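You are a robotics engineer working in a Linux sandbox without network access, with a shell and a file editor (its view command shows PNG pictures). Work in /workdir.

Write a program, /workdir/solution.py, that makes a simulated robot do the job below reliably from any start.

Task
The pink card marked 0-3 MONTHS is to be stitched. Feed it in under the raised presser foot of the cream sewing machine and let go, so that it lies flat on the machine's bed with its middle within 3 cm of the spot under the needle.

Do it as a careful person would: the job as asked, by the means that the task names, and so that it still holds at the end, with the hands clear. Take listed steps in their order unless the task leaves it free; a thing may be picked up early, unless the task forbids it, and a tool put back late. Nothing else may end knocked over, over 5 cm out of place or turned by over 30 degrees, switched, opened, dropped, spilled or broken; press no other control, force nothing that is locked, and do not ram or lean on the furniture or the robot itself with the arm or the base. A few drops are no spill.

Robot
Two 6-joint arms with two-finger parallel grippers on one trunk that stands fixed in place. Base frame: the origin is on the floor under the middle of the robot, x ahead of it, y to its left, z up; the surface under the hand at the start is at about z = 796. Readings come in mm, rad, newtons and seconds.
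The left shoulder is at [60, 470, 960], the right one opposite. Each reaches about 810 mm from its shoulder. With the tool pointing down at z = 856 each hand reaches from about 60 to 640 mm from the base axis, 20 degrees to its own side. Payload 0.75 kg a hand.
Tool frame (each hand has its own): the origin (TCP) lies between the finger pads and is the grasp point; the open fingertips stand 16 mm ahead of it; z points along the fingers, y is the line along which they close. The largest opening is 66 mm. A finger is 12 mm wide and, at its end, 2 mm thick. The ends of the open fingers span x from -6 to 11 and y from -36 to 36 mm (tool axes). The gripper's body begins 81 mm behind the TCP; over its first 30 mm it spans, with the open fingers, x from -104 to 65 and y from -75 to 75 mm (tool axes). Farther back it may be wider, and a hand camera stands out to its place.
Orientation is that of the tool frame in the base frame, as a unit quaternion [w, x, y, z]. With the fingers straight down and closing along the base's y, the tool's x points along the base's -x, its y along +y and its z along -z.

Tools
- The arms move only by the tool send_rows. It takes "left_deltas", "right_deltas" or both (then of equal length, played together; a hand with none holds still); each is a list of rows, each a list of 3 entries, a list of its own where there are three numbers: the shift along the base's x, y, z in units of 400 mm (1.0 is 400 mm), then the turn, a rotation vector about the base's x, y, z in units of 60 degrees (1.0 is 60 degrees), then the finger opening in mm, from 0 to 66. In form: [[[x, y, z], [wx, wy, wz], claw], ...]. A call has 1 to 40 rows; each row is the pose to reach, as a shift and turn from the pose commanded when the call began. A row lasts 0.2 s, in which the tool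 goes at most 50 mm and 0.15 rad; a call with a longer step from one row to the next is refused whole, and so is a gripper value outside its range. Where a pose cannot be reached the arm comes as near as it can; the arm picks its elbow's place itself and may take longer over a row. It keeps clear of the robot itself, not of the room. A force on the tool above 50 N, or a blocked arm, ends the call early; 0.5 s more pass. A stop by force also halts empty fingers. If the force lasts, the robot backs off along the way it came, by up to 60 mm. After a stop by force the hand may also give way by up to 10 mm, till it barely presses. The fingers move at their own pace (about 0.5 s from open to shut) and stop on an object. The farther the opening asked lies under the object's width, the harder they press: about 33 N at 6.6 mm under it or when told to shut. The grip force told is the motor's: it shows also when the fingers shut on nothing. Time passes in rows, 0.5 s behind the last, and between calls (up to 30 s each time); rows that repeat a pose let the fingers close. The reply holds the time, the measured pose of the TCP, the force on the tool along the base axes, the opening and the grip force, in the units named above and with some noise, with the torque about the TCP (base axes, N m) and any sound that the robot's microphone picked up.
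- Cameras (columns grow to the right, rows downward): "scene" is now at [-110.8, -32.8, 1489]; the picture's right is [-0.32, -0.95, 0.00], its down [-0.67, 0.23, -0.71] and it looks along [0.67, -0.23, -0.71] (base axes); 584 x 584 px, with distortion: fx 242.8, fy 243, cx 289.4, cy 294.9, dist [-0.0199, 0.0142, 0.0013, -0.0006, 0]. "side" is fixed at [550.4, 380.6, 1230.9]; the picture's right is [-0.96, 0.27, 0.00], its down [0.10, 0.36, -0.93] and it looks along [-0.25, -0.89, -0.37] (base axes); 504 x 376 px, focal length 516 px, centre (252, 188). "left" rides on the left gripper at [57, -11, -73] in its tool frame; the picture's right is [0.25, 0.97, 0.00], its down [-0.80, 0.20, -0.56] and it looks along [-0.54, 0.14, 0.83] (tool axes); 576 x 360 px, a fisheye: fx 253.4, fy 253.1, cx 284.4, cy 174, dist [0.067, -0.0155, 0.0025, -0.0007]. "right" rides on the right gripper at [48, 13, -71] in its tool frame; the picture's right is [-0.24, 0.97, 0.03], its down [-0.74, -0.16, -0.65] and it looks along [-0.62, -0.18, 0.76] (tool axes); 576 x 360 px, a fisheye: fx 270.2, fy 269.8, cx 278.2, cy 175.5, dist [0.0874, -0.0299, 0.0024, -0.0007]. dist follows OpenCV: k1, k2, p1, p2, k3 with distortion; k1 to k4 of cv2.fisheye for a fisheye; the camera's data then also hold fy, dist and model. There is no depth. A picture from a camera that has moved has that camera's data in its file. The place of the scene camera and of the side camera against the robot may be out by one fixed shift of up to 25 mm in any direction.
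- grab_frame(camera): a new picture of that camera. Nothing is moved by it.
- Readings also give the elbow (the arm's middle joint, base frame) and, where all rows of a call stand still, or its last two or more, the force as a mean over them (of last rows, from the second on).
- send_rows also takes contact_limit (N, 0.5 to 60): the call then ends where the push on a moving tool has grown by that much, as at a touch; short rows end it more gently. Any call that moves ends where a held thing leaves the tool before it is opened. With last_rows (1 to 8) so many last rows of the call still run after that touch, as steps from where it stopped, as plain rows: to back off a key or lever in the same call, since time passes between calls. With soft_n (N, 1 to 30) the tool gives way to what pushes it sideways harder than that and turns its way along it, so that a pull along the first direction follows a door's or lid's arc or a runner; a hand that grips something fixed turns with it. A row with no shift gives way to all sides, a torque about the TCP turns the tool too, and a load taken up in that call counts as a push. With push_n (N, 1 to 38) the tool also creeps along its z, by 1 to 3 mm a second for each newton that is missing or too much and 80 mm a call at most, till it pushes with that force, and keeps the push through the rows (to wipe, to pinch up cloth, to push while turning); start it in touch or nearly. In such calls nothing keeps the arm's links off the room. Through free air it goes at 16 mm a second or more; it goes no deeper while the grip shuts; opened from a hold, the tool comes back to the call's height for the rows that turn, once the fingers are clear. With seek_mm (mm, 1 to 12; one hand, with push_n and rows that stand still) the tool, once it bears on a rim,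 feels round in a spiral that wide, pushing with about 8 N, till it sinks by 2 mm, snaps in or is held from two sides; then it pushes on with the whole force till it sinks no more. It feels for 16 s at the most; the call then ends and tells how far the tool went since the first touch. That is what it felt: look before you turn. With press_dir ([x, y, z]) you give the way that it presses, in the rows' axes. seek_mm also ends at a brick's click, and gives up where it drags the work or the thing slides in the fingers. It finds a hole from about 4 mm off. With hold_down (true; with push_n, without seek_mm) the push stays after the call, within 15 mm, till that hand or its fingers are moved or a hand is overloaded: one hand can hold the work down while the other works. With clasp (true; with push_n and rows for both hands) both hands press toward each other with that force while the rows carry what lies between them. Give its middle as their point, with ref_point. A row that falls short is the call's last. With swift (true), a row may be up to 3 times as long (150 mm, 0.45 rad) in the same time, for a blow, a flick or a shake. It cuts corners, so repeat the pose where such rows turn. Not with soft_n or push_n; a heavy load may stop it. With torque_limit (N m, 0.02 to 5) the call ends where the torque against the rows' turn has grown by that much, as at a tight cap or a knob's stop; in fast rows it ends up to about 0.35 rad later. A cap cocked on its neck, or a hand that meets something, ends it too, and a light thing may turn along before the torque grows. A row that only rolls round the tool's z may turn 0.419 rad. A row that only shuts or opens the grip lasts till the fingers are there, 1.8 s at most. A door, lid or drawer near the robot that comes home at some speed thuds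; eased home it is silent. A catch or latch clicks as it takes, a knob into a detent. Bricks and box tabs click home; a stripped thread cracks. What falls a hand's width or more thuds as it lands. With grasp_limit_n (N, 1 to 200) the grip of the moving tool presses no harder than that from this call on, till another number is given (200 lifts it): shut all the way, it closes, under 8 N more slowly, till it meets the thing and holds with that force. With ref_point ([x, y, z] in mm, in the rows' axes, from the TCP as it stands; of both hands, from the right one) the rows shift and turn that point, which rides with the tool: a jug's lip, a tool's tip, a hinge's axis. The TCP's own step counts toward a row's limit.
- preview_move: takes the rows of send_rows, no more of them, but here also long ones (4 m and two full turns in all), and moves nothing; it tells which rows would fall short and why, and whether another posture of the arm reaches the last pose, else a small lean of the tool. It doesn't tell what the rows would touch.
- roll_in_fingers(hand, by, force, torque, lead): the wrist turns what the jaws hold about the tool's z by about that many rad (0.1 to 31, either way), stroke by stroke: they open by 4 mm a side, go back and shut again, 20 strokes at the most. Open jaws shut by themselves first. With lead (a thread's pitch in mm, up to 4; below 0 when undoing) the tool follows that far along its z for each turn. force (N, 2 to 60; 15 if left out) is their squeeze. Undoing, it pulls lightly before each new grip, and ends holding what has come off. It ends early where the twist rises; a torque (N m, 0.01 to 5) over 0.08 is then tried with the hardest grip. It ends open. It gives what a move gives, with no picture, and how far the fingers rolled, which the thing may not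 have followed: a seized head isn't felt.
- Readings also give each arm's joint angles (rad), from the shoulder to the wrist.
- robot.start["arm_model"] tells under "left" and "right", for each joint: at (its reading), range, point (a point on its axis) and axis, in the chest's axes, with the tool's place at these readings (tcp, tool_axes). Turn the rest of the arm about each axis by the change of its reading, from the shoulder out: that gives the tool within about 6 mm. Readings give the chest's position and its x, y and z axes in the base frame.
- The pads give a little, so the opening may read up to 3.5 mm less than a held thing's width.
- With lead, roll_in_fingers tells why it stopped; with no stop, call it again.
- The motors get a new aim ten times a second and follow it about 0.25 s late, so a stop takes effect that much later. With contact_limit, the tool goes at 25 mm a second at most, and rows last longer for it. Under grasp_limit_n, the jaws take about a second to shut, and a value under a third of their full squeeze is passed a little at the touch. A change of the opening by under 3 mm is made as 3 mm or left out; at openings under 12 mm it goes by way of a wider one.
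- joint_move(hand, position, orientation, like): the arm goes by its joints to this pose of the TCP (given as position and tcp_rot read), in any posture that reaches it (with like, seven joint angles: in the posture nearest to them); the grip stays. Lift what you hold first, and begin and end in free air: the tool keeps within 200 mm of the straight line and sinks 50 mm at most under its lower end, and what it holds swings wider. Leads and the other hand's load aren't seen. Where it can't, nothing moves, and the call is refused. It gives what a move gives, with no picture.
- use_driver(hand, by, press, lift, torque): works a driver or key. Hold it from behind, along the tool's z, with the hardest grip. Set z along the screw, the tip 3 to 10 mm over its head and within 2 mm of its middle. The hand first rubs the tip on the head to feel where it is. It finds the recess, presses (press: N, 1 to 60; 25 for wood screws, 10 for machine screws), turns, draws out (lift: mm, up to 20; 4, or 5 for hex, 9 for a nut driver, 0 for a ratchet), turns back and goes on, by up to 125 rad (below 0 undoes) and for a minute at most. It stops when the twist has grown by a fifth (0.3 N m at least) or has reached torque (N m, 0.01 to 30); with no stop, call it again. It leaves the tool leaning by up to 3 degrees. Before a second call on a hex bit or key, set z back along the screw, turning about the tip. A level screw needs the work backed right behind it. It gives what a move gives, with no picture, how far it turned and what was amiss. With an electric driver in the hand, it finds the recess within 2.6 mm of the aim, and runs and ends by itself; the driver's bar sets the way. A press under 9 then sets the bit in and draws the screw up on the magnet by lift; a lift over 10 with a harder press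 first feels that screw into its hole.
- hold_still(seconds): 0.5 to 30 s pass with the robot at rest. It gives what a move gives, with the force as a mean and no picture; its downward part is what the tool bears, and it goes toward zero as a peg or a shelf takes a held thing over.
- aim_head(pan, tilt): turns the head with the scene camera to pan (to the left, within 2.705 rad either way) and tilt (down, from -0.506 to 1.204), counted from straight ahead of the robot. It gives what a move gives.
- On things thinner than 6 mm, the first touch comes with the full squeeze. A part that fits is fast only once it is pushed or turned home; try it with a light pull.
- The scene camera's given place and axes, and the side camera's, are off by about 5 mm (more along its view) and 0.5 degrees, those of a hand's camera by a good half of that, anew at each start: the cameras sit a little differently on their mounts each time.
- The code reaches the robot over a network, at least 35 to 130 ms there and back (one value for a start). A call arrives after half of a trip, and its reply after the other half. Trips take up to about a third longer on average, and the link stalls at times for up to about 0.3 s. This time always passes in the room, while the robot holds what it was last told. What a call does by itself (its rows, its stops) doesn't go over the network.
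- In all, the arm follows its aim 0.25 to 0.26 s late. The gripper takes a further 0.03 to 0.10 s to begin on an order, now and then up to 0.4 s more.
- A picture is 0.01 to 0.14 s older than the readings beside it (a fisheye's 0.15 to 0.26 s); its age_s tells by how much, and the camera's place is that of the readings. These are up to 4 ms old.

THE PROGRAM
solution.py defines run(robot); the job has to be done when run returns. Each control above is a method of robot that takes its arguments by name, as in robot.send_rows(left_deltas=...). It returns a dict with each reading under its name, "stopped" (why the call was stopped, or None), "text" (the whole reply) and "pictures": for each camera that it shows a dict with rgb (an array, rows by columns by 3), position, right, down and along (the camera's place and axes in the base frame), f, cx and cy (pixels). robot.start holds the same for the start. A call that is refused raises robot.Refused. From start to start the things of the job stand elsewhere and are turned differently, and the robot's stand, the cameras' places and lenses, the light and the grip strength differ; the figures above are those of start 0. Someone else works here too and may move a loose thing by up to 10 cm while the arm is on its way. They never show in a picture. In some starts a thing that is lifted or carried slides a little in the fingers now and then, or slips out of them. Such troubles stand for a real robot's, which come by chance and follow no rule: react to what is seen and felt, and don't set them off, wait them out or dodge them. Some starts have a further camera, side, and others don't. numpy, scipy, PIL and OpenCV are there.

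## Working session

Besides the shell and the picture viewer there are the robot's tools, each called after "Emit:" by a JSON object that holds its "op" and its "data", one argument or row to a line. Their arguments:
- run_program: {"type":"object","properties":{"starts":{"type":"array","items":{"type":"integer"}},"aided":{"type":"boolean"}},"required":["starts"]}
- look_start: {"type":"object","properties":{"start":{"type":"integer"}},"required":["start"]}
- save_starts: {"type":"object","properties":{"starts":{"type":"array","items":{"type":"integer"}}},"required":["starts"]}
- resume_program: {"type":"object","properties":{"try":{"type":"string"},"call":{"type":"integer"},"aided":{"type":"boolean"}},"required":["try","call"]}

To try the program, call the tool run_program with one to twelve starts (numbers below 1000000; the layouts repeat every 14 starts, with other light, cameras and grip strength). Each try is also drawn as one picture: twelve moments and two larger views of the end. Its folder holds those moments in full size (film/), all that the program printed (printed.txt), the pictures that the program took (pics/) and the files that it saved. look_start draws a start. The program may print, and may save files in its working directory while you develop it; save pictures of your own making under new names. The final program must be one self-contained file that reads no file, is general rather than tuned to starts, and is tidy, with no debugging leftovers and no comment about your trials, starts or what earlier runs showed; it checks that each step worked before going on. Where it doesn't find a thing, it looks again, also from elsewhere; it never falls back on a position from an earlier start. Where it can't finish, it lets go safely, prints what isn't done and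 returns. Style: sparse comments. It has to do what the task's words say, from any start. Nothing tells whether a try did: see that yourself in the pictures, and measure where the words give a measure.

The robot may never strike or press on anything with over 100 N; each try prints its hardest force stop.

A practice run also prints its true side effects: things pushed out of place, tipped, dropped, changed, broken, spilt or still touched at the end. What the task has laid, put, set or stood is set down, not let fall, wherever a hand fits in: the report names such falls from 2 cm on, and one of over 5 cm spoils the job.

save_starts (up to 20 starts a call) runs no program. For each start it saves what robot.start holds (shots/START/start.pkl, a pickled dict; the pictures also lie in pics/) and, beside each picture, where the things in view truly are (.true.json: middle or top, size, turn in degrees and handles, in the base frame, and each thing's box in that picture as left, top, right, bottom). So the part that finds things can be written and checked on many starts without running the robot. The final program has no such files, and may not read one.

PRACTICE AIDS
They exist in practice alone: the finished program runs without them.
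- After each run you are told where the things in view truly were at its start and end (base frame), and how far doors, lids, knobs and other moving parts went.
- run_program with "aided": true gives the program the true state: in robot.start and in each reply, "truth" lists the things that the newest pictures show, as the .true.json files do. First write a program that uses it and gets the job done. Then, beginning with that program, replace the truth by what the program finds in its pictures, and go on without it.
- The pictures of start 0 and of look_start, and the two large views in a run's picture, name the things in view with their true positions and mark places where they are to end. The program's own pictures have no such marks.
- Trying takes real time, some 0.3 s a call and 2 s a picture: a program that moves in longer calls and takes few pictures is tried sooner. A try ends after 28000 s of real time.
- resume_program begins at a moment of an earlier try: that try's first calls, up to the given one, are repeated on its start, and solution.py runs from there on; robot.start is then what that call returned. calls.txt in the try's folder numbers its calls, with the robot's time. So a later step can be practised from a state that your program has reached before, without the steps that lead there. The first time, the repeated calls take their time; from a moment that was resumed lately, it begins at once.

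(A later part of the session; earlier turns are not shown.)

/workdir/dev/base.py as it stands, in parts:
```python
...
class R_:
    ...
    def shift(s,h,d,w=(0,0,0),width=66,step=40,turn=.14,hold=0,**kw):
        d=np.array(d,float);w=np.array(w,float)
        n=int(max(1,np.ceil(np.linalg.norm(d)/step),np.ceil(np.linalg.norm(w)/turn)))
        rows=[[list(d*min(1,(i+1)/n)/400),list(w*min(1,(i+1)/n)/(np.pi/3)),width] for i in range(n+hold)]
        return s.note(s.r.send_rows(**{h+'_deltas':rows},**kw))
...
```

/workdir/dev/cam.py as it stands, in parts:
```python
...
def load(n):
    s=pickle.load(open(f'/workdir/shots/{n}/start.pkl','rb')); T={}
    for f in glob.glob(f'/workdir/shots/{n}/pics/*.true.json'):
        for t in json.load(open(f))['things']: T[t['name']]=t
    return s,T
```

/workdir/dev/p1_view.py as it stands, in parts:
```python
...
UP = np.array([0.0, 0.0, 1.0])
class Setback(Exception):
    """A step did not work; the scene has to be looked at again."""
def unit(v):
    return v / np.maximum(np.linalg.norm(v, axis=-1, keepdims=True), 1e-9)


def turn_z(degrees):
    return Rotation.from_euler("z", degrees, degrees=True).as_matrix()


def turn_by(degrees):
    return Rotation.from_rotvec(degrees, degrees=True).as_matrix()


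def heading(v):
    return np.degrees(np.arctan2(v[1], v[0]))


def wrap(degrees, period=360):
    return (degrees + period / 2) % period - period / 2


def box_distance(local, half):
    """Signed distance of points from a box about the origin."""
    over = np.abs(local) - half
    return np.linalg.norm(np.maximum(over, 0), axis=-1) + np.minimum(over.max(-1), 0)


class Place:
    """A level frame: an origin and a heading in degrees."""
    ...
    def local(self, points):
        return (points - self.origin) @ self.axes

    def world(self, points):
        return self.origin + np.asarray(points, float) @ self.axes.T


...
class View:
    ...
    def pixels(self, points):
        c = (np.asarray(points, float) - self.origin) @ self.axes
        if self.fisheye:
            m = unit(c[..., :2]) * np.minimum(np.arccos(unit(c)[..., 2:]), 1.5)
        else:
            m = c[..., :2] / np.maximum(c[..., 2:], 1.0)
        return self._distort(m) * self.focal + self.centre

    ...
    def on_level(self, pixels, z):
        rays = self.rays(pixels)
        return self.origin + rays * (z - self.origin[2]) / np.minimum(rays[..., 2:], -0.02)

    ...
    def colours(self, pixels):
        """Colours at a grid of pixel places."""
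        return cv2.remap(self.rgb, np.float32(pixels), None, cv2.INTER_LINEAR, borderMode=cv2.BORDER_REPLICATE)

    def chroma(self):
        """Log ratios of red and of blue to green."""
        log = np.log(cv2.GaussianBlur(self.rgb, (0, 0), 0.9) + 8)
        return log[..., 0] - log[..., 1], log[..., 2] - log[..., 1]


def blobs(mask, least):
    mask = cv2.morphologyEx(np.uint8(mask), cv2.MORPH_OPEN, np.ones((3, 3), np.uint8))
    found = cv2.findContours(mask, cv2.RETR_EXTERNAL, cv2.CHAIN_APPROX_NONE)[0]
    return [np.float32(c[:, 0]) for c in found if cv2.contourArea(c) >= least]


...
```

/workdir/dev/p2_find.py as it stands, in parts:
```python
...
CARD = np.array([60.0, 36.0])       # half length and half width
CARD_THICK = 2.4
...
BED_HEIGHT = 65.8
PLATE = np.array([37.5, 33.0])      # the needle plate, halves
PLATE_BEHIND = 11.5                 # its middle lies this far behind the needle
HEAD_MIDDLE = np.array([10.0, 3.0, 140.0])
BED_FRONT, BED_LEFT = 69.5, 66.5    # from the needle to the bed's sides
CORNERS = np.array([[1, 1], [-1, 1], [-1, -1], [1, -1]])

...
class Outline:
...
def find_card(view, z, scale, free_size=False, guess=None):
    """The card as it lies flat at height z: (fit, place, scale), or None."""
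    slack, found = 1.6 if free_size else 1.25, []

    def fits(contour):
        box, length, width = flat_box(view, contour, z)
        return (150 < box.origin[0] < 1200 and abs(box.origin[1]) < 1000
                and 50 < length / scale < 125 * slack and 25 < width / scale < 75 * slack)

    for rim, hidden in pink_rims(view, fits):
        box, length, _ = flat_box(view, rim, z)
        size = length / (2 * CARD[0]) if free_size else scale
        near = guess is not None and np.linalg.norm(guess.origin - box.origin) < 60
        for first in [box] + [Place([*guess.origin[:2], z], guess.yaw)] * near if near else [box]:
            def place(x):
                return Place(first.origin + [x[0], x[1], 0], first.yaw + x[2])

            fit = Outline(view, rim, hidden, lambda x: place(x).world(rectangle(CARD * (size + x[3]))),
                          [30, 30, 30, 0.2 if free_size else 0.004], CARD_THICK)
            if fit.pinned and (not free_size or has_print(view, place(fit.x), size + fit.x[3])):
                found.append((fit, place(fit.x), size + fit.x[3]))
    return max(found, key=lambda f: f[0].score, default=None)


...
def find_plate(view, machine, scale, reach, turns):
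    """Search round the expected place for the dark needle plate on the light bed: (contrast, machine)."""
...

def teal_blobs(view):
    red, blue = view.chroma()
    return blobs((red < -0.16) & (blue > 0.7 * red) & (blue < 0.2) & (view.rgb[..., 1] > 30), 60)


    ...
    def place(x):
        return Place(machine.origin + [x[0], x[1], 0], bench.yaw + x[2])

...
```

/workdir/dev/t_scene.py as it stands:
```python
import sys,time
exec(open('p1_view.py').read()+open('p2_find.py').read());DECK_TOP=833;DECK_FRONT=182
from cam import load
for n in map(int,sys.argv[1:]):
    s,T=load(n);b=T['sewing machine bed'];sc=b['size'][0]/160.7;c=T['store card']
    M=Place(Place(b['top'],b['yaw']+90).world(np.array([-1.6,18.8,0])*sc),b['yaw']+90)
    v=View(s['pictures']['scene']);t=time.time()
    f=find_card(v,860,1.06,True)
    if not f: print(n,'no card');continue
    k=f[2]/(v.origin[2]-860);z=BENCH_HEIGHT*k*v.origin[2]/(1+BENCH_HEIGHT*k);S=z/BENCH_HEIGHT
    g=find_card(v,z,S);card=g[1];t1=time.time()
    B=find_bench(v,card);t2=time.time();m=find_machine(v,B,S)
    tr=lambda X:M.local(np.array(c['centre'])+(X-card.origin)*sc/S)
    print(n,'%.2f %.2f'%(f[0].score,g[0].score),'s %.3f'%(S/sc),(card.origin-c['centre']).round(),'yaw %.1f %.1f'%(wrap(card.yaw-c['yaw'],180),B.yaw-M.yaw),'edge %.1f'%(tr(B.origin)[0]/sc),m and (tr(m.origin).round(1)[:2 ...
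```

```bash
cd /workdir/dev && python3 - <<'E'
s=open('p2_find.py').read()
a=s.index('def teal_blobs'); b=s.index('    def place(x):\n        return Place(machine.origin')
s=s[:a]+'''def teal_mask(view):
    red, blue = view.chroma()
    return (red < -0.16) & (blue > 0.7 * red) & (blue < 0.25) & (view.rgb[..., 1] > 25)


def plate_in_sight(view, machine, scale):
    """Whether a grey plate shows there, with the light bed round it."""
    ring = np.array([p for p in itertools.product((-1, -0.5, 0, 0.5), (-1, -0.5, 0, 0.5, 1)) if max(map(abs, p)) == 1])
    inner, outer = (view.colours(view.pixels(machine.world(
        np.c_[ring * (PLATE + d) + [PLATE_BEHIND, 0], np.zeros(len(ring))] * scale))[None])[0].mean(-1) for d in (-8, 9))
    ratio = inner / (outer + 1)
    return np.mean((ratio > 0.27) & (ratio < 0.92)) >= 0.8


def find_machine(view, bench, scale):
    """The spot under the needle, from the teal head and the needle plate under it."""
    z, found = bench.origin[2] + BED_HEIGHT * scale, []
    for contour in blobs(teal_mask(view), 60):
        middle = view.on_level((contour.min(0) + contour.max(0)) / 2, z + HEAD_MIDDLE[2] * scale)
        hull = np.array(list(itertools.product((-1, 1), repeat=3))) * HEAD * scale @ bench.axes.T
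        expected = cv2.contourArea(cv2.convexHull(np.float32(view.pixels(middle + hull))))
        if 50 < bench.local(middle)[0] < 550 and cv2.contourArea(contour) > 0.4 * expected:
            guess = Place(middle - bench.axes @ HEAD_MIDDLE * scale, bench.yaw)
            contrast, machine = find_plate(view, guess, scale, 36, range(-18, 19, 6))
            if contrast > 0.3 and plate_in_sight(view, machine, scale):
                found.append((contrast, machine))
    if not found:
        return None
    machine = max(found, key=lambda f: f[0])[1]

'''+s[b:]+'''

def find_posts(view, bench, machine, scale):
    """Where other teal things stand on the bench."""
    posts = []
    for contour in blobs(teal_mask(view), 60):
        cover = view.on_level(contour, bench.origin[2])
        foot = cover[np.linalg.norm(cover - view.origin, axis=1).argmin()]
        foot = foot + 30 * scale * unit((foot - view.origin) * [1, 1, 0])
        if 40 < bench.local(foot)[0] < 600 and machine.local(foot)[1] > 0:
            if cv2.pointPolygonTest(contour, view.pixels(machine.world(HEAD_MIDDLE * scale)).tolist(), True) < -8:
                posts.append(Place(foot, bench.yaw))
    return posts
'''
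s=s.replace("HEAD_MIDDLE = np.array([10.0, 3.0, 140.0])","HEAD, HEAD_MIDDLE = np.array([49.0, 33.0, 66.0]), np.array([10.0, 3.0, 140.0])")
s=s.replace("for first in [box] + [Place([*guess.origin[:2], z], guess.yaw)] * near if near else [box]:","for first in [box, Place([*guess.origin[:2], z], guess.yaw)] if near else [box]:")
s=s.replace("CORNERS = np.array","DECK_FRONT, DECK_TOP = 182.0, 833.0  # the robot's own base plate\nCORNERS = np.array")
open('p2_find.py','w').write(s)
E
cat > p3_arm.py <<'E'


# ---------------------------------------------------------------- arms

UPPER, FORE, HAND, CRANK = 305.85, 300.0, 199.8, 0.196
TIP = 16.0
LOWEST = np.array([-1.7, -1.4, 0.42, -2.85, -1.72, -2.85])
HIGHEST = np.array([1.7, 1.16, 2.58, 2.85, 2.05, 2.85])
LEVEL_TOOL = np.array([[0.0, 0, 1], [0, 1, 0], [-1, 0, 0]])


def tool_axes(yaw, pitch, roll=0):
    """Fingers heading along yaw and dipped by pitch; at roll 0 they close sideways, at 90 up and down."""
    return Rotation.from_euler("ZYX", [yaw, pitch, roll], degrees=True).as_matrix() @ LEVEL_TOOL


def between(a, b, count):
    """So many poses along the straight way from pose a to pose b, without a."""
    turn = Rotation.from_matrix(b[1] @ a[1].T).as_rotvec(degrees=True)
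    return [(a[0] + (b[0] - a[0]) * t, turn_by(turn * t) @ a[1]) for t in np.arange(1, count + 1) / count]


def rows_needed(a, b, step, turn=0.13):
    angle = Rotation.from_matrix(b[1] @ a[1].T).magnitude()
    return int(np.ceil(max(np.linalg.norm(b[0] - a[0]) / step, angle / turn, 1)))


def cheapest(options, rate):
    """Of (cost, option) pairs, the (total, result) with the least cost plus rate(option)[0]."""
    best = (np.inf, None)
    for cost, option in sorted(options, key=lambda o: o[0]):
        if cost >= best[0]:
            break
        more, result = rate(option)
        if cost + more < best[0]:
            best = (cost + more, result)
    return best


class Arm:
    """One arm's model and motions. shift and twist say how far the hand truly is from its reading."""

    def __init__(self, robot, side, readings):
        self.robot, self.side, self.readings = robot, side, readings
        self.sign = 1 if side == "right" else -1
        self.shoulder = np.add(readings["chest position"], readings["arm_model"][side]["point"][1])
        self.forget()

    def forget(self):
        self.shift, self.twist = np.zeros(3), np.eye(3)

    def read_pose(self):
        w, x, y, z = self.readings[self.side + "_tcp_rot"]
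        return np.array(self.readings[self.side + "_position"], float), Rotation.from_quat([x, y, z, w]).as_matrix()

    def pose(self):
        position, axes = self.read_pose()
        return position + self.shift, self.twist @ axes

    def joints(self):
        angles = np.array(self.readings[self.side + "_joint angles"])
        return angles[[0, 1, 3, 4, 5, 6]] * [self.sign, 1, 1, self.sign, 1, self.sign]

    def chain(self, q):
        """Elbows, wrists, tool points and tool axes for rows of joint angles."""
        upper = Rotation.from_euler("ZY", np.c_[q[:, 0], q[:, 1] + CRANK])
        fore = Rotation.from_euler("ZY", np.c_[q[:, 0], q[:, 1] + q[:, 2] - np.pi / 2])
        axes = (fore * Rotation.from_euler("XYX", q[:, 3:])).as_matrix() @ LEVEL_TOOL
        elbow = self.shoulder + upper.apply([0, 0, UPPER])
        wrist = elbow + fore.apply([FORE, 0, 0])
        return elbow, wrist, wrist + HAND * axes[:, :, 2], axes

    def solve(self, poses, after=None):
        """Joint angles that follow the poses without a jump, or None."""
        points, axes = np.array([p[0] for p in poses]), np.array([p[1] for p in poses])
        wrist = points - HAND * axes[:, :, 2] - self.shoulder
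        cos = ((wrist ** 2).sum(1) - UPPER ** 2 - FORE ** 2) / (2 * UPPER * FORE)
        if np.abs(cos).max() >= 1:
            return None
        bend, waist = np.arccos(cos), np.arctan2(wrist[:, 1], wrist[:, 0])
        lean = np.arccos(unit(wrist)[:, 2]) - np.arctan2(FORE * np.sin(bend), UPPER + FORE * cos)
        m = Rotation.from_euler("ZY", np.c_[waist, lean + bend - np.pi / 2]).inv().as_matrix() @ axes @ LEVEL_TOOL.T
        both = np.stack([np.c_[waist, lean - CRANK, bend + CRANK, np.arctan2(s * m[:, 1, 0], -s * m[:, 2, 0]),
                               s * np.arccos(np.clip(m[:, 0, 0], -1, 1)), np.arctan2(s * m[:, 0, 1], s * m[:, 0, 2])]
                         for s in (1, -1)], 1)
        firsts = sorted(both[0], key=lambda q: abs(q[3])) if after is None else [after]
        for last in firsts:
            path = []
            for pair in both:
                last = pair[np.abs(pair - last).sum(1).argmin()]
                path.append(last)
            path = np.array(path)
            if (path > LOWEST).all() and (path < HIGHEST).all() and np.abs(np.diff(path, axis=0)).max(initial=0) < 1.7:
                return path
        return None

    def balls(self, q, width):
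        """The arm as balls: their middles for each row of q, their radii, and which are on the fingers."""
        fingers = [(x * a, y * (width / 2 + b), z, r) for x in (-1, 1) for y in (-1, 1)
                   for a, b, z, r in ((6, 4, 0, 5), (12, 10, -25, 10), (19, 13, -52, 13))]
        rail = [(x, y, -93, 17) for x in (-9, 9) for y in (-63, -38, 38, 63)]
        body = [(-82, -8, -126, 30), (-82, 8, -126, 30), (58, 12 * self.sign, -80, 17),
                (-5, 0, -116, 37), (0, 0, -160, 36), (0, 0, -200, 38)]
        tool = np.array(fingers + rail + body, float)
        elbow, wrist, point, axes = self.chain(q)
        links = [elbow + (wrist - elbow) * t for t in (0, 0.25, 0.45, 0.65, 0.83)]
        links += [elbow + (self.shoulder - elbow) * t for t in (0.2, 0.4, 0.6)]
        middles = np.concatenate([point[:, None] + tool[:, :3] @ axes.transpose(0, 2, 1), np.stack(links, 1)], 1)
        radii = np.r_[tool[:, 3], [36.0] * len(links)]
        return middles, radii, np.arange(len(radii)) < len(fingers)

    def rate(self, poses, width, room, after=None, watched=None):
        """(cost, joint path) of going through the poses; watched are points the head should see at the end."""
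        q = self.solve(poses, after)
        if q is None:
            return np.inf, None
        middles, radii, fingers = self.balls(q, width)
        gaps = room.distance(middles) - radii
        gap = gaps[:, ~fingers].min()
        if gap < 7 or gaps[:, fingers].min() < 1:
            return np.inf, None
        cost = (max(28 - gap, 0) / 7) ** 2 + 5 * max(0.8 - q[:, 2].min(), 0) + 8 * max(q[:, 2].max() - 2.35, 0)
        cost += 5 * max(0.3 - np.abs(q[:, 4]).min(), 0) + 5 * max(np.abs(q[:, 4]).max() - 1.45, 0)
        if watched is not None:
            sights, seen = unit(watched - room.eye), middles[-1] - room.eye
            cost += 4 * (np.linalg.norm(np.cross(sights[:, None], seen), axis=-1) < radii + 4).any(1).mean()
        return cost, q

    def send(self, poses, start, width, **options):
        """Play the poses as steps from the pose start."""
        widths = np.broadcast_to(width, len(poses))
        for first in range(0, len(poses), 40):
            part = poses[first:first + 40]
            rows = [[((p - start[0]) / 400).tolist(),
                     (Rotation.from_matrix(axes @ start[1].T).as_rotvec(degrees=True) / 60).tolist(), float(w)]
                    for (p, axes), w in zip(part, widths[first:])]
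            try:
                reply = self.robot.send_rows(**{self.side + "_deltas": rows}, **options)
            except self.robot.Refused as refusal:
                raise Setback(f"a move was refused: {refusal}") from refusal
            self.readings.update(reply)
            if reply["stopped"]:
                raise Setback(f"a move was stopped: {reply['stopped']}")
            start = part[-1]

    def follow(self, poses, width, step=25, rest=0, **options):
        """Go along straight lines through the poses."""
        path = [self.pose()]
        for pose in poses:
            path += between(path[-1], pose, rows_needed(path[-1], pose, step))
        self.send(path[1:] + path[-1:] * rest, path[0], width, **options)

    def reach(self, pose, width, step=25, within=2.5):
        """Go straight to the pose and make up for what the soft joints lag."""
        for _ in range(3):
            self.follow([pose], width, step)
            miss = np.linalg.norm(self.pose()[0] - pose[0])
            if miss < within:
                return
            if miss > 22:
                break
        if miss > 8:
            raise Setback(f"the {self.side} hand fell {miss:.0f} mm short")

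    def set_fingers(self, widths):
        self.send([self.pose()] * len(widths), self.pose(), widths)

    def travel(self, goal, room, width=66):
        """Go by the joints to goal, through the way point that keeps best clear of the room."""
        self.forget()
        start, random = self.joints(), np.random.default_rng(0)
        if np.abs(goal - start).max() < 0.04:
            return

        def path_by(via, count):
            t = np.linspace(0, 1, count + 1)[:, None]
            return start + (goal - start) * t + 4 * t * (1 - t) * via

        def rate(via):
            q = path_by(via, 30)
            if (q < np.minimum(LOWEST, start) - 0.03).any() or (q > np.maximum(HIGHEST, start) + 0.03).any():
                return np.inf, None
            middles, radii, _ = self.balls(q, width)
            gap = (room.distance(middles) - radii).min(1)
            least = min(gap[0], gap[-1], 25)
            return np.mean((np.maximum(70 - gap, 0) / 20) ** 2) + max(least - gap.min(), 0), (via, gap.min() - least)

        vias = [np.zeros(6)] + [random.normal([0, -0.3, 0, 0, 0, 0], [0.2, 0.25, 0.3, 0.1, 0.3, 0.3]) * size
                                for size in np.linspace(0.2, 1.5, 150)]
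        _, found = cheapest([(2 * np.linalg.norm(via), via) for via in vias], rate)
        if found is None or found[1] < -15:
            raise Setback(f"no clear way for the {self.side} arm")
        for count in range(2, 120, 2):
            poses = list(zip(*self.chain(path_by(found[0], count))[2:]))
            if all(rows_needed(a, b, 40, 0.14) == 1 for a, b in zip(poses, poses[1:])):
                break
        self.send(poses[1:] + poses[-1:] * 2, poses[0], width)

    def rest_joints(self):
        return np.array([-0.75 * self.sign, -0.45, 1.45, 0.0, 1.85, 0.0])
E
cat > p4_plan.py <<'E'


# ---------------------------------------------------------------- the room and the plans

STAY_IN = 20.0      # the card's middle stays this far inside the bench's edge
FEED_PITCH = 8.0
AIM = np.array([0.0, 5.0, 0.0])


class Room:
    """What has been seen: bench, machine and other standing things, and the shared scale."""

    def __init__(self, eye, scale, bench=None, machine=None, posts=()):
        self.eye, self.scale, self.bench, self.machine, self.posts = eye, scale, bench, machine, posts
        base = Place([0, 0, 0], 0)
        boxes = [(base, 1, [-220, -605, DECK_TOP - 60], [DECK_FRONT, 605, DECK_TOP]),
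                 (base, 1, [-220, -70, DECK_TOP], [-70, 70, 1600])]
        boxes += [(base, 1, [0, y - 60, DECK_TOP], [120, y + 60, 985]) for y in (-470, 470)]
        if bench:
            boxes.append((bench, scale, [0, -1500, -37], [700, 1500, 0]))
            boxes.append((bench, scale, [35, -1500, -300], [700, 1500, 0]))
            boxes += [(post, scale, [-35, -35, 0], [35, 35, 135]) for post in posts]
        if machine:
            parts = [([-BED_FRONT, -295, -BED_HEIGHT], [92, BED_LEFT, 0]),      # bed
                     (HEAD_MIDDLE - HEAD, HEAD_MIDDLE + HEAD),
                     ([-50, -30, 110], [-35, 10, 155]),                         # tension dial
                     ([-57, 36, 113], [20, 56, 133]),                           # foot lever
                     ([-42, -295, 112], [58, 0, 232]),                          # arm
                     ([-70, -295, 0], [75, -175, 232]),                         # column
                     ([-13, -10, 21], [22, 10, 27]),                            # presser foot
                     ([-4, -4, 21], [20, 4, 80])]                               # needle and bar
            boxes += [(machine, scale, low, high) for low, high in parts]
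        self.boxes = [(Place(frame.world(np.add(high, low) / 2 * size), frame.yaw), np.subtract(high, low) / 2 * size)
                      for frame, size, low, high in boxes]

    def distance(self, points):
        return np.min([box_distance(frame.local(points), half) for frame, half in self.boxes], 0)

    def inside_bed(self, point):
        """How far a point lies inside the bed's sides."""
        u, v, _ = self.machine.local(point) / self.scale
        return min(u + BED_FRONT, 92 - u, BED_LEFT - v, v + 175) * self.scale

    def inside_bench(self, point):
        return self.bench.local(point)[0]

    def on_bed(self, card):
        return card.origin[2] > self.machine.origin[2] - 10

    def card_rim(self, card):
        return card.world([(*(CARD * p * self.scale), 0) for p in itertools.product((-1, 0, 1), repeat=2) if any(p)])


def plan_slide(arms, room, card, shift):
    """How to press on the card and draw it by shift, or part of it: arm, joints to look from, spot, axes, shift."""
    on_bed, options = room.on_bed(card), []
    inside = room.inside_bed if on_bed else room.inside_bench
    if on_bed:
        spots = itertools.product(range(-48, 49, 8), (-22, 0, 22))
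        leans = [(yaw, pitch, 90, abs(pitch - 36) / 8) for yaw in range(-90, 61, 15) for pitch in (31, 36, 42)]
    else:
        spots = itertools.product((-40, -25, -12, 0, 12, 25, 40), (-14, 0, 14))
        leans = [(yaw, pitch, 0, abs(yaw) / 60 + abs(pitch - 66) / 16)
                 for yaw in (-20, 0, 20, 40) for pitch in (50, 58, 66, 76)]
    for (u, v), share in itertools.product(list(spots), (1, 0.75, 0.5, 0.3)):
        spot = card.world([u * room.scale, v * room.scale, CARD_THICK / 2])
        support = min(inside(spot), inside(spot + share * shift))
        if support < 13:
            continue
        cost = 12 * (1 - share) + max((20 if on_bed else 32) - support, 0) / 6 + (u / 50) ** 2 + (v / 22) ** 2
        for arm, (yaw, pitch, roll, lean_cost) in itertools.product(arms, leans):
            yaw += room.machine.yaw if on_bed else heading(card.origin + shift / 2 - arm.shoulder)
            options.append((cost + lean_cost + 3 * (arm.side == "left"), (arm, spot, (yaw, pitch, roll), share * shift)))

    def rate(option):
        arm, spot, lean, part = option
        axes = tool_axes(*lean)
        press = touching(spot, axes)
        look = card.origin - 105 * axes[:, 2] + (25 * axes[:, 1] if on_bed else 12 * axes[:, 0])
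        points = [look, press + 15 * UP, press, press + part / 2, press + part + 15 * UP, press + part]
        cost, q = arm.rate([(p, axes) for p in points], 0, room, watched=room.card_rim(card) + part)
        return cost, q is not None and (arm, q[0], spot, axes, part)

    return cheapest(options, rate)[1]


def touching(spot, axes):
    """The tool point at which the lowest corner of the shut fingertips is on the spot."""
    return spot - TIP * axes[:, 2] + UP * (6 * abs(axes[2, 0]) + 2 * abs(axes[2, 1]))


def grasp_poses(room, card, tip, yaw, pitch):
    """Poses to look from, to start from, with the lower finger under the card, and with the card's end raised."""
    axes, ahead, slope = tool_axes(yaw, pitch, 90), turn_z(yaw)[:, 0], np.radians(pitch)
    under = tip - 22 * axes[:, 2] - 16 * UP + 6 * axes[:, 2] + 33 * axes[:, 1]
    beyond = ((room.card_rim(card) - tip) @ ahead).max()
    raised = tip + UP * (beyond * np.sin(slope) + 4) + ahead * beyond * (1 - np.cos(slope)) - TIP * axes[:, 2]
    look = card.origin - 118 * axes[:, 2] + 62 * axes[:, 1] + 14 * axes[:, 0]
    return [(p, axes) for p in (look, under - 45 * ahead + 22 * UP, under - 38 * ahead + 3 * UP, under, raised)]


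def feed_poses(room, held, yaw, side, across):
    """Poses to look from, before the foot, with the card under it, and drawn back; and where the card then lies.

    held is the card's place in a level frame at the fingertips that heads along the fingers."""
    machine, scale = room.machine, room.scale
    inward = turn_z(machine.yaw + side)
    hand = Place([0, 0, 0], machine.yaw + yaw)
    middle = hand.world(held.origin)
    tip = machine.origin - inward[:, 0] * ((BED_LEFT if side else BED_FRONT) * scale + 3)
    tip = tip + inward[:, 1] * (across + (machine.axes @ AIM - middle) @ inward[:, 1])
    card = Place(tip + middle, hand.yaw + held.yaw)
    axes = tool_axes(hand.yaw, FEED_PITCH, 90)
    height = 5 + room.card_rim(held)[:, 0].max() * np.sin(np.radians(FEED_PITCH))
    fed = tip + UP * max(height, 14) - TIP * axes[:, 2]
    before = fed - 55 * inward[:, 0] + 4 * UP
    look = machine.world([PLATE_BEHIND * scale, 0, 82]) - hand.axes[:, 0] * 125 * scale + 14 * axes[:, 0]
    return [(p, axes) for p in (look, before, fed, fed - 55 * hand.axes[:, 0])], card


def plan_feed(arm, room, held, only=None):
    """(cost, (way, poses, joints)) for laying the held card on the bed with the fingertips just off its side."""
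    options = []
    for yaw, side, across in itertools.product(range(-90, 61, 10), (0, -90), (0, -15, 15)):
        if abs(yaw - side) <= 60 and (only is None or (side == only[1] and abs(yaw - only[0]) <= 20)):
            poses, card = feed_poses(room, held, yaw, side, across)
            support = room.inside_bed(card.origin)
            if support >= (22 if only is None else 17):
                cost = max(31 - support, 0) / 3 + abs(across) / 10 + (abs(yaw - side) / 45) ** 2 + 0.5 * (side != 0)
                options.append((cost + (abs(yaw - only[0]) / 5 if only else 0), ((yaw, side), poses, card)))

    def rate(option):
        way, poses, card = option
        cost, q = arm.rate(poses + poses[1:2], 30, room, watched=room.card_rim(card) + poses[1][0] - poses[2][0])
        return cost, (way, poses, q)

    return cheapest(options, rate)


def carry_poses(room, raised, before, yaw):
    """Up and in over the bench, then across to the pose before the foot."""
    inward = room.bench.axes[:, 0]
    top = raised[0] + 35 * inward
    top[2] = before[0][2] + 12
    return [(raised[0] + 25 * UP + 15 * inward, raised[1]), (top, tool_axes(yaw, FEED_PITCH + 4, 90)),
            (before[0] + 12 * UP, before[1])]


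def plan_take(arm, room, cards):
    """Of (cost, card place) pairs, the best one with a grasp and a feed to go with it, or None."""
    options, feeds = [], {}
    for base_cost, card in cards:
        for turn, pitch, across in itertools.product(range(-40, 71, 10), (10, 15, 20, 26, 33), (0, -11, 11, -24, 24)):
            yaw = room.bench.yaw + turn
            out = max(room.inside_bench(card.origin) + 11 + 4 * abs(np.sin(np.radians(turn))), 33 * room.scale)
            tip = card.origin + room.bench.axes @ [-out, across, 0]
            grip = -box_distance(card.local(tip)[:2], CARD * room.scale)
            if grip >= 15:
                cost = base_cost + max(23 - grip, 0) / 2 + (pitch - 10) / 8 + (turn / 50) ** 2 + abs(across) / 30
                options.append((cost, (card, tip, yaw, pitch, (turn, across))))

    def rate(option):
        card, tip, yaw, pitch, key = option
        poses = grasp_poses(room, card, tip, yaw, pitch)
        cost, q = arm.rate(poses[:-1], 66, room)
        if q is None:
            return np.inf, None
        held = Place(Place(tip, yaw).local(card.origin), card.yaw - yaw)
        if key not in feeds:
            feeds[key] = plan_feed(arm, room, held)
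        feed_cost, feed = feeds[key]
        if feed is None:
            return np.inf, None
        stops = poses[-1:] + carry_poses(room, poses[-1], feed[1][1], yaw)
        way = stops[:1] + [pose for a, b in zip(stops, stops[1:]) for pose in between(a, b, rows_needed(a, b, 30, 0.2))]
        carry_cost, carried = arm.rate(way, 3, room, after=q[-1])
        rim = room.card_rim(held)[:, [1, 2, 0]] + [0, 0, TIP]
        if carried is None or min(room.distance(p + rim @ axes.T).min() for p, axes in way[2:]) < 6:
            return np.inf, None
        at_machine = arm.solve(feed[1][:1], after=carried[-1])
        if at_machine is None:
            return np.inf, None
        return cost + feed_cost + carry_cost / 2, dict(
            card=card, grasp=poses, yaw=yaw, held=held, way=feed[0], at_card=q[0], at_machine=at_machine[0])

    return cheapest(options, rate)[1]
E
cat > t_plan.py <<'E'
import sys,time
exec(''.join(open(f).read() for f in('p1_view.py','p2_find.py','p3_arm.py','p4_plan.py')))
from cam import load
for n in map(int,sys.argv[1:]):
    s,T=load(n);b=T['sewing machine bed'];sc=b['size'][0]/160.7;c=T['store card']
    M=Place(Place(b['top'],b['yaw']+90).world(np.array([-1.6,18.8,0])*sc),b['yaw']+90)
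    B=Place(M.world(np.array([-227,0,-65.8])*sc),M.yaw)
    room=Room(s['pictures']['scene']['position'],sc,B,M,[Place(M.world(np.array([88,245,-65.8])*sc),0)])
    arms=[Arm(None,h,s) for h in('right','left')]
    card=Place(c['centre'],wrap(c['yaw'],180));t=time.time()
    out=STAY_IN-room.inside_bench(card.origin)
    P=plan_take(arms[0],room,[(abs(d)/40,Place(card.origin+B.axes@[out,d,0],card.yaw)) for d in(0,40,-40,80,-80,130,-130,190,-190)])
    if not P: print(n,'none');continue
    ax=P['grasp'][0][1];t1=time.time()
    S=plan_slide(arms,room,card,P['card'].origin-card.origin);t2=time.time()
    lean=lambda a:(round(heading(a[:,2])-B.yaw),round(np.degrees(np.arcsin(-a[2,2]))))
    gap=lambda poses,w:(lambda m,r,f:round((room.distance(m)-r)[:,~f].min()))(*arms[0].balls(arms[0].solve(poses),w))
    F=plan_feed(arms[0],room,P['held'])
    _,laid=feed_poses(room,P['held'],*P['way'],0);o=[]
    for i in range(3):
        d=(M.world(AIM)-laid.origin)*[1,1,0]
        if np.linalg.norm(d)<5: break
        Z=plan_slide(arms,room,laid,d)
        if not Z: o.append(None);break
        o.append((Z[0].side[0],lean(Z[3]),M.local(Z[2])[:2].round().tolist(),round(np.linalg.norm(Z[4]))));laid=Place(laid.origin+Z[4],laid.yaw)
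    print(n,'shift',((P['card'].origin-card.origin)@B.axes).round()[:2],S and (S[0].side[0],lean(S[3]),round(np.linalg.norm(S[4]))),'grasp',lean(ax),gap(P['grasp'][:-1],66),P['held'].origin[:2].round(),'feed',P['way'],gap(F[1][1],30),P['at_card'][3:].round(1),P['at_machine'][3:].round(1),o,'%.1f %.1f %.1f'%(t1-t,t2-t1,time.time()-t2))
E
python3 t_plan.py $(seq 0 13); python3 t_scene.py $(seq 0 39) | awk '{$2=$3="";print}' | sed 's/s .*edge//' | cut -c1-50 | paste - - -
```

```text
0 shift [-27. 190.] ('r', (59, 66), 192) grasp (70, 26) 15 [ 12. -33.] feed (-30, -90) 15 [-0.2 -0.5  1.7] [ 1.5 -1.4  1. ] [('r', (0, 31), [-28.0, -1.0], 29)] 0.8 0.1 1.3
1 shift [-151.   -0.] ('r', (22, 50), 151) grasp (20, 10) 27 [35. -1.] feed (20, 0) 23 [ 0.3 -0.9  1.5] [-0.9 -0.6  2.2] [('r', (15, 31), [-57.0, -17.0], 30), ('r', (15, 31), [-51.0, 5.0], 10)] 1.5 0.1 1.2
2 shift [-202.  190.] ('r', (51, 58), 277) grasp (70, 26) 26 [ 22. -29.] feed (-40, -90) 16 [-0.2 -0.5  1.7] [ 1.7 -1.5  0.9] [('r', (-15, 31), [-37.0, -5.0], 27)] 0.9 0.1 1.5
3 shift [-46.   0.] ('r', (44, 66), 46) grasp (-10, 10) 32 [36.  6.] feed (-30, 0) 29 [-1.2  1.6 -2.3] [-1.6  1.3 -2.6] [('r', (0, 31), [-62.0, -15.0], 34), ('r', (30, 31), [-61.0, 23.0], 11)] 1.3 0.0 2.9
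4 shift [-106.    0.] ('l', (-56, 58), 106) grasp (50, 26) 24 [ 30. -19.] feed (10, 0) 19 [ 0.4 -0.5  1.3] [ 0.4 -1.   1.4] [('r', (0, 31), [-52.0, -12.0], 29), ('r', (15, 31), [-48.0, 9.0], 10)] 2.0 0.4 2.6
5 shift [-124.    0.] ('l', (-49, 66), 124) grasp (30, 10) 24 [ 31. -18.] feed (10, 0) 28 [ 1.2 -0.9  0.8] [ 1.1 -0.7  0.7] [('r', (0, 31), [-62.0, -15.0], 34), ('r', (15, 31), [-53.0, -6.0], 11)] 0.7 0.1 2.2
6 shift [-121.   -0.] ('r', (40, 50), 121) grasp (40, 15) 48 [ 36. -16.] feed (0, 0) 32 [ 1.4 -1.   0.7] [ 1.5 -1.2  0.5] [('l', (-60, 31), [-65.0, 53.0], 46)] 0.3 0.2 1.4
7 shift [-187.   -0.] ('r', (46, 50), 187) grasp (0, 10) 34 [37. -0.] feed (-30, 0) 29 [-1.4  1.5 -2.5] [-1.5  1.4 -2.7] [('r', (0, 31), [-61.0, -16.0], 25), ('r', (0, 31), [-60.0, -3.0], 25)] 0.8 0.1 2.5
8 shift [-37.   0.] ('r', (77, 66), 37) grasp (70, 33) 20 [ 22. -29.] feed (10, 0) 16 [-0.8 -0.4  2.1] [ 0.8 -1.1  1.3] [('r', (0, 31), [-55.0, -19.0], 33), ('r', (15, 31), [-46.0, 21.0], 11)] 1.0 0.1 3.0
9 shift [-174.    0.] ('r', (25, 66), 174) grasp (-20, 20) 27 [31. 11.] feed (-30, 0) 22 [-1.3  1.3 -2.3] [-1.8  1.1 -2.3] [('r', (15, 31), [-57.0, 8.0], 20), ('r', (15, 31), [-56.0, -11.0], 20)] 1.8 0.0 2.6
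10 shift [-174.   -0.] ('r', (57, 58), 174) grasp (40, 15) 50 [ 36. -16.] feed (0, 0) 32 [ 1.4 -1.   0.7] [ 1.5 -1.1  0.5] [('r', (0, 31), [-62.0, -14.0], 23), ('r', (0, 31), [-60.0, 3.0], 23)] 0.7 0.1 2.6
11 shift [-203.   -0.] ('r', (49, 66), 203) grasp (70, 20) 27 [ 23. -31.] feed (30, 0) 27 [ 1.1  1.7 -0.7] [ 1.5  1.4 -0.4] [('r', (-90, 31), [-58.0, 47.0], 46)] 1.8 0.0 1.3
12 shift [-35.   0.] ('r', (56, 66), 35) grasp (70, 20) 28 [ 22. -29.] feed (30, 0) 18 [-0.6 -0.7  1.9] [-0.1 -0.8  1.6] [('r', (0, 31), [-54.0, -12.0], 30), ('r', (15, 31), [-47.0, 36.0], 10)] 1.1 0.1 2.4
13 shift [-147.    0.] ('r', (46, 50), 147) grasp (0, 20) 24 [ 33. -11.] feed (20, 0) 20 [ 1.3 -1.   1. ] [-0.8 -0.9  2. ] [('r', (15, 31), [-53.0, -24.0], 28), ('r', (15, 31), [-47.0, -9.0], 9)] 2.7 0.1 2.0
0    -226.0 None 0.9 1.1 0.0	1    -232.9 (array([ 5.2, -5.4]), 1.0) 0.2 1.1 0.0	2    -232.8 None 0.5 1.1 0.0
3    -226.9 (array([-2.5, 0.8]), 0.6) 0.4 1.1 0.0	4    -227.9 None 0.2 1.1 0.0	5    -231.6 None 0.3 1.1 0.0
6    -228.1 None 0.4 1.1 0.0	7    -226.9 None 0.8 1.1 0.0	8    -225.5 (array([-0.5, -2.2]), -0.8) 0.9 1.0 0.
9    -226.6 (array([-3.1, 2.8]), -0.2) 0.4 1.1 0.0	10    -227.3 None 0.2 1.1 0.0	11    -222.8 None 0.7 1.1 0.0
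12    -227.5 None 1.3 1.0 0.0	13    -228.1 (array([ 3.8, -3.2]), 0.8) 0.6 1.2 0.	14    -226.7 None 0.6 1.1 0.0
15    -231.4 (array([ 2. , -3.9]), 0.1) 0.1 1.1 0.	16    -227.4 None 1.1 1.1 0.0	17    -226.9 (array([ 1.8, -2.6]), 0.4) 1.2 1.1 0.
18    -228.3 (array([ 3.6, -5.2]), 0.5) 0.6 1.1 0.	19    -229.1 None 0.3 1.2 0.0	20    -229.4 None 0.6 1.1 0.0
21    -228.7 None 1.1 1.1 0.0	22    -226.4 (array([0.9, 0.6]), 0.1) 2.3 1.1 0.0	23    -226.9 None 0.6 1.1 0.0
24    -228.6 None 0.3 1.1 0.0	25    -232.7 None 0.2 1.2 0.0	26    -228.0 None 0.8 1.1 0.0
27    -220.8 (array([-2.8, 9.3]), 1.4) 0.7 1.2 0.0	28    -226.9 (array([-2.1, 2.1]), 0.7) 0.2 1.1 0.0	29    -225.7 (array([-3.2, 3.9]), 0.3) 0.5 1.2 0.0
30    -225.1 None 0.9 1.1 0.0	31    -227.3 (array([ 2.5, -1.8]), 0.2) 0.4 1.1 0.	32    -228.2 None 0.5 1.1 0.0
33    -227.2 None 1.1 1.1 0.0	34    -229.0 (array([-0.1, -1.1]), 0.4) 0.1 1.1 0.	35    -230.7 None 0.9 1.1 0.0
36    -226.3 (array([-3. , 2.3]), -0.5) 0.9 1.0 0.	37    -236.0 None 0.3 1.1 0.0	38    -223.5 None 0.3 1.1 0.0
39    -230.3 None 0.4 1.2 0.0		
```

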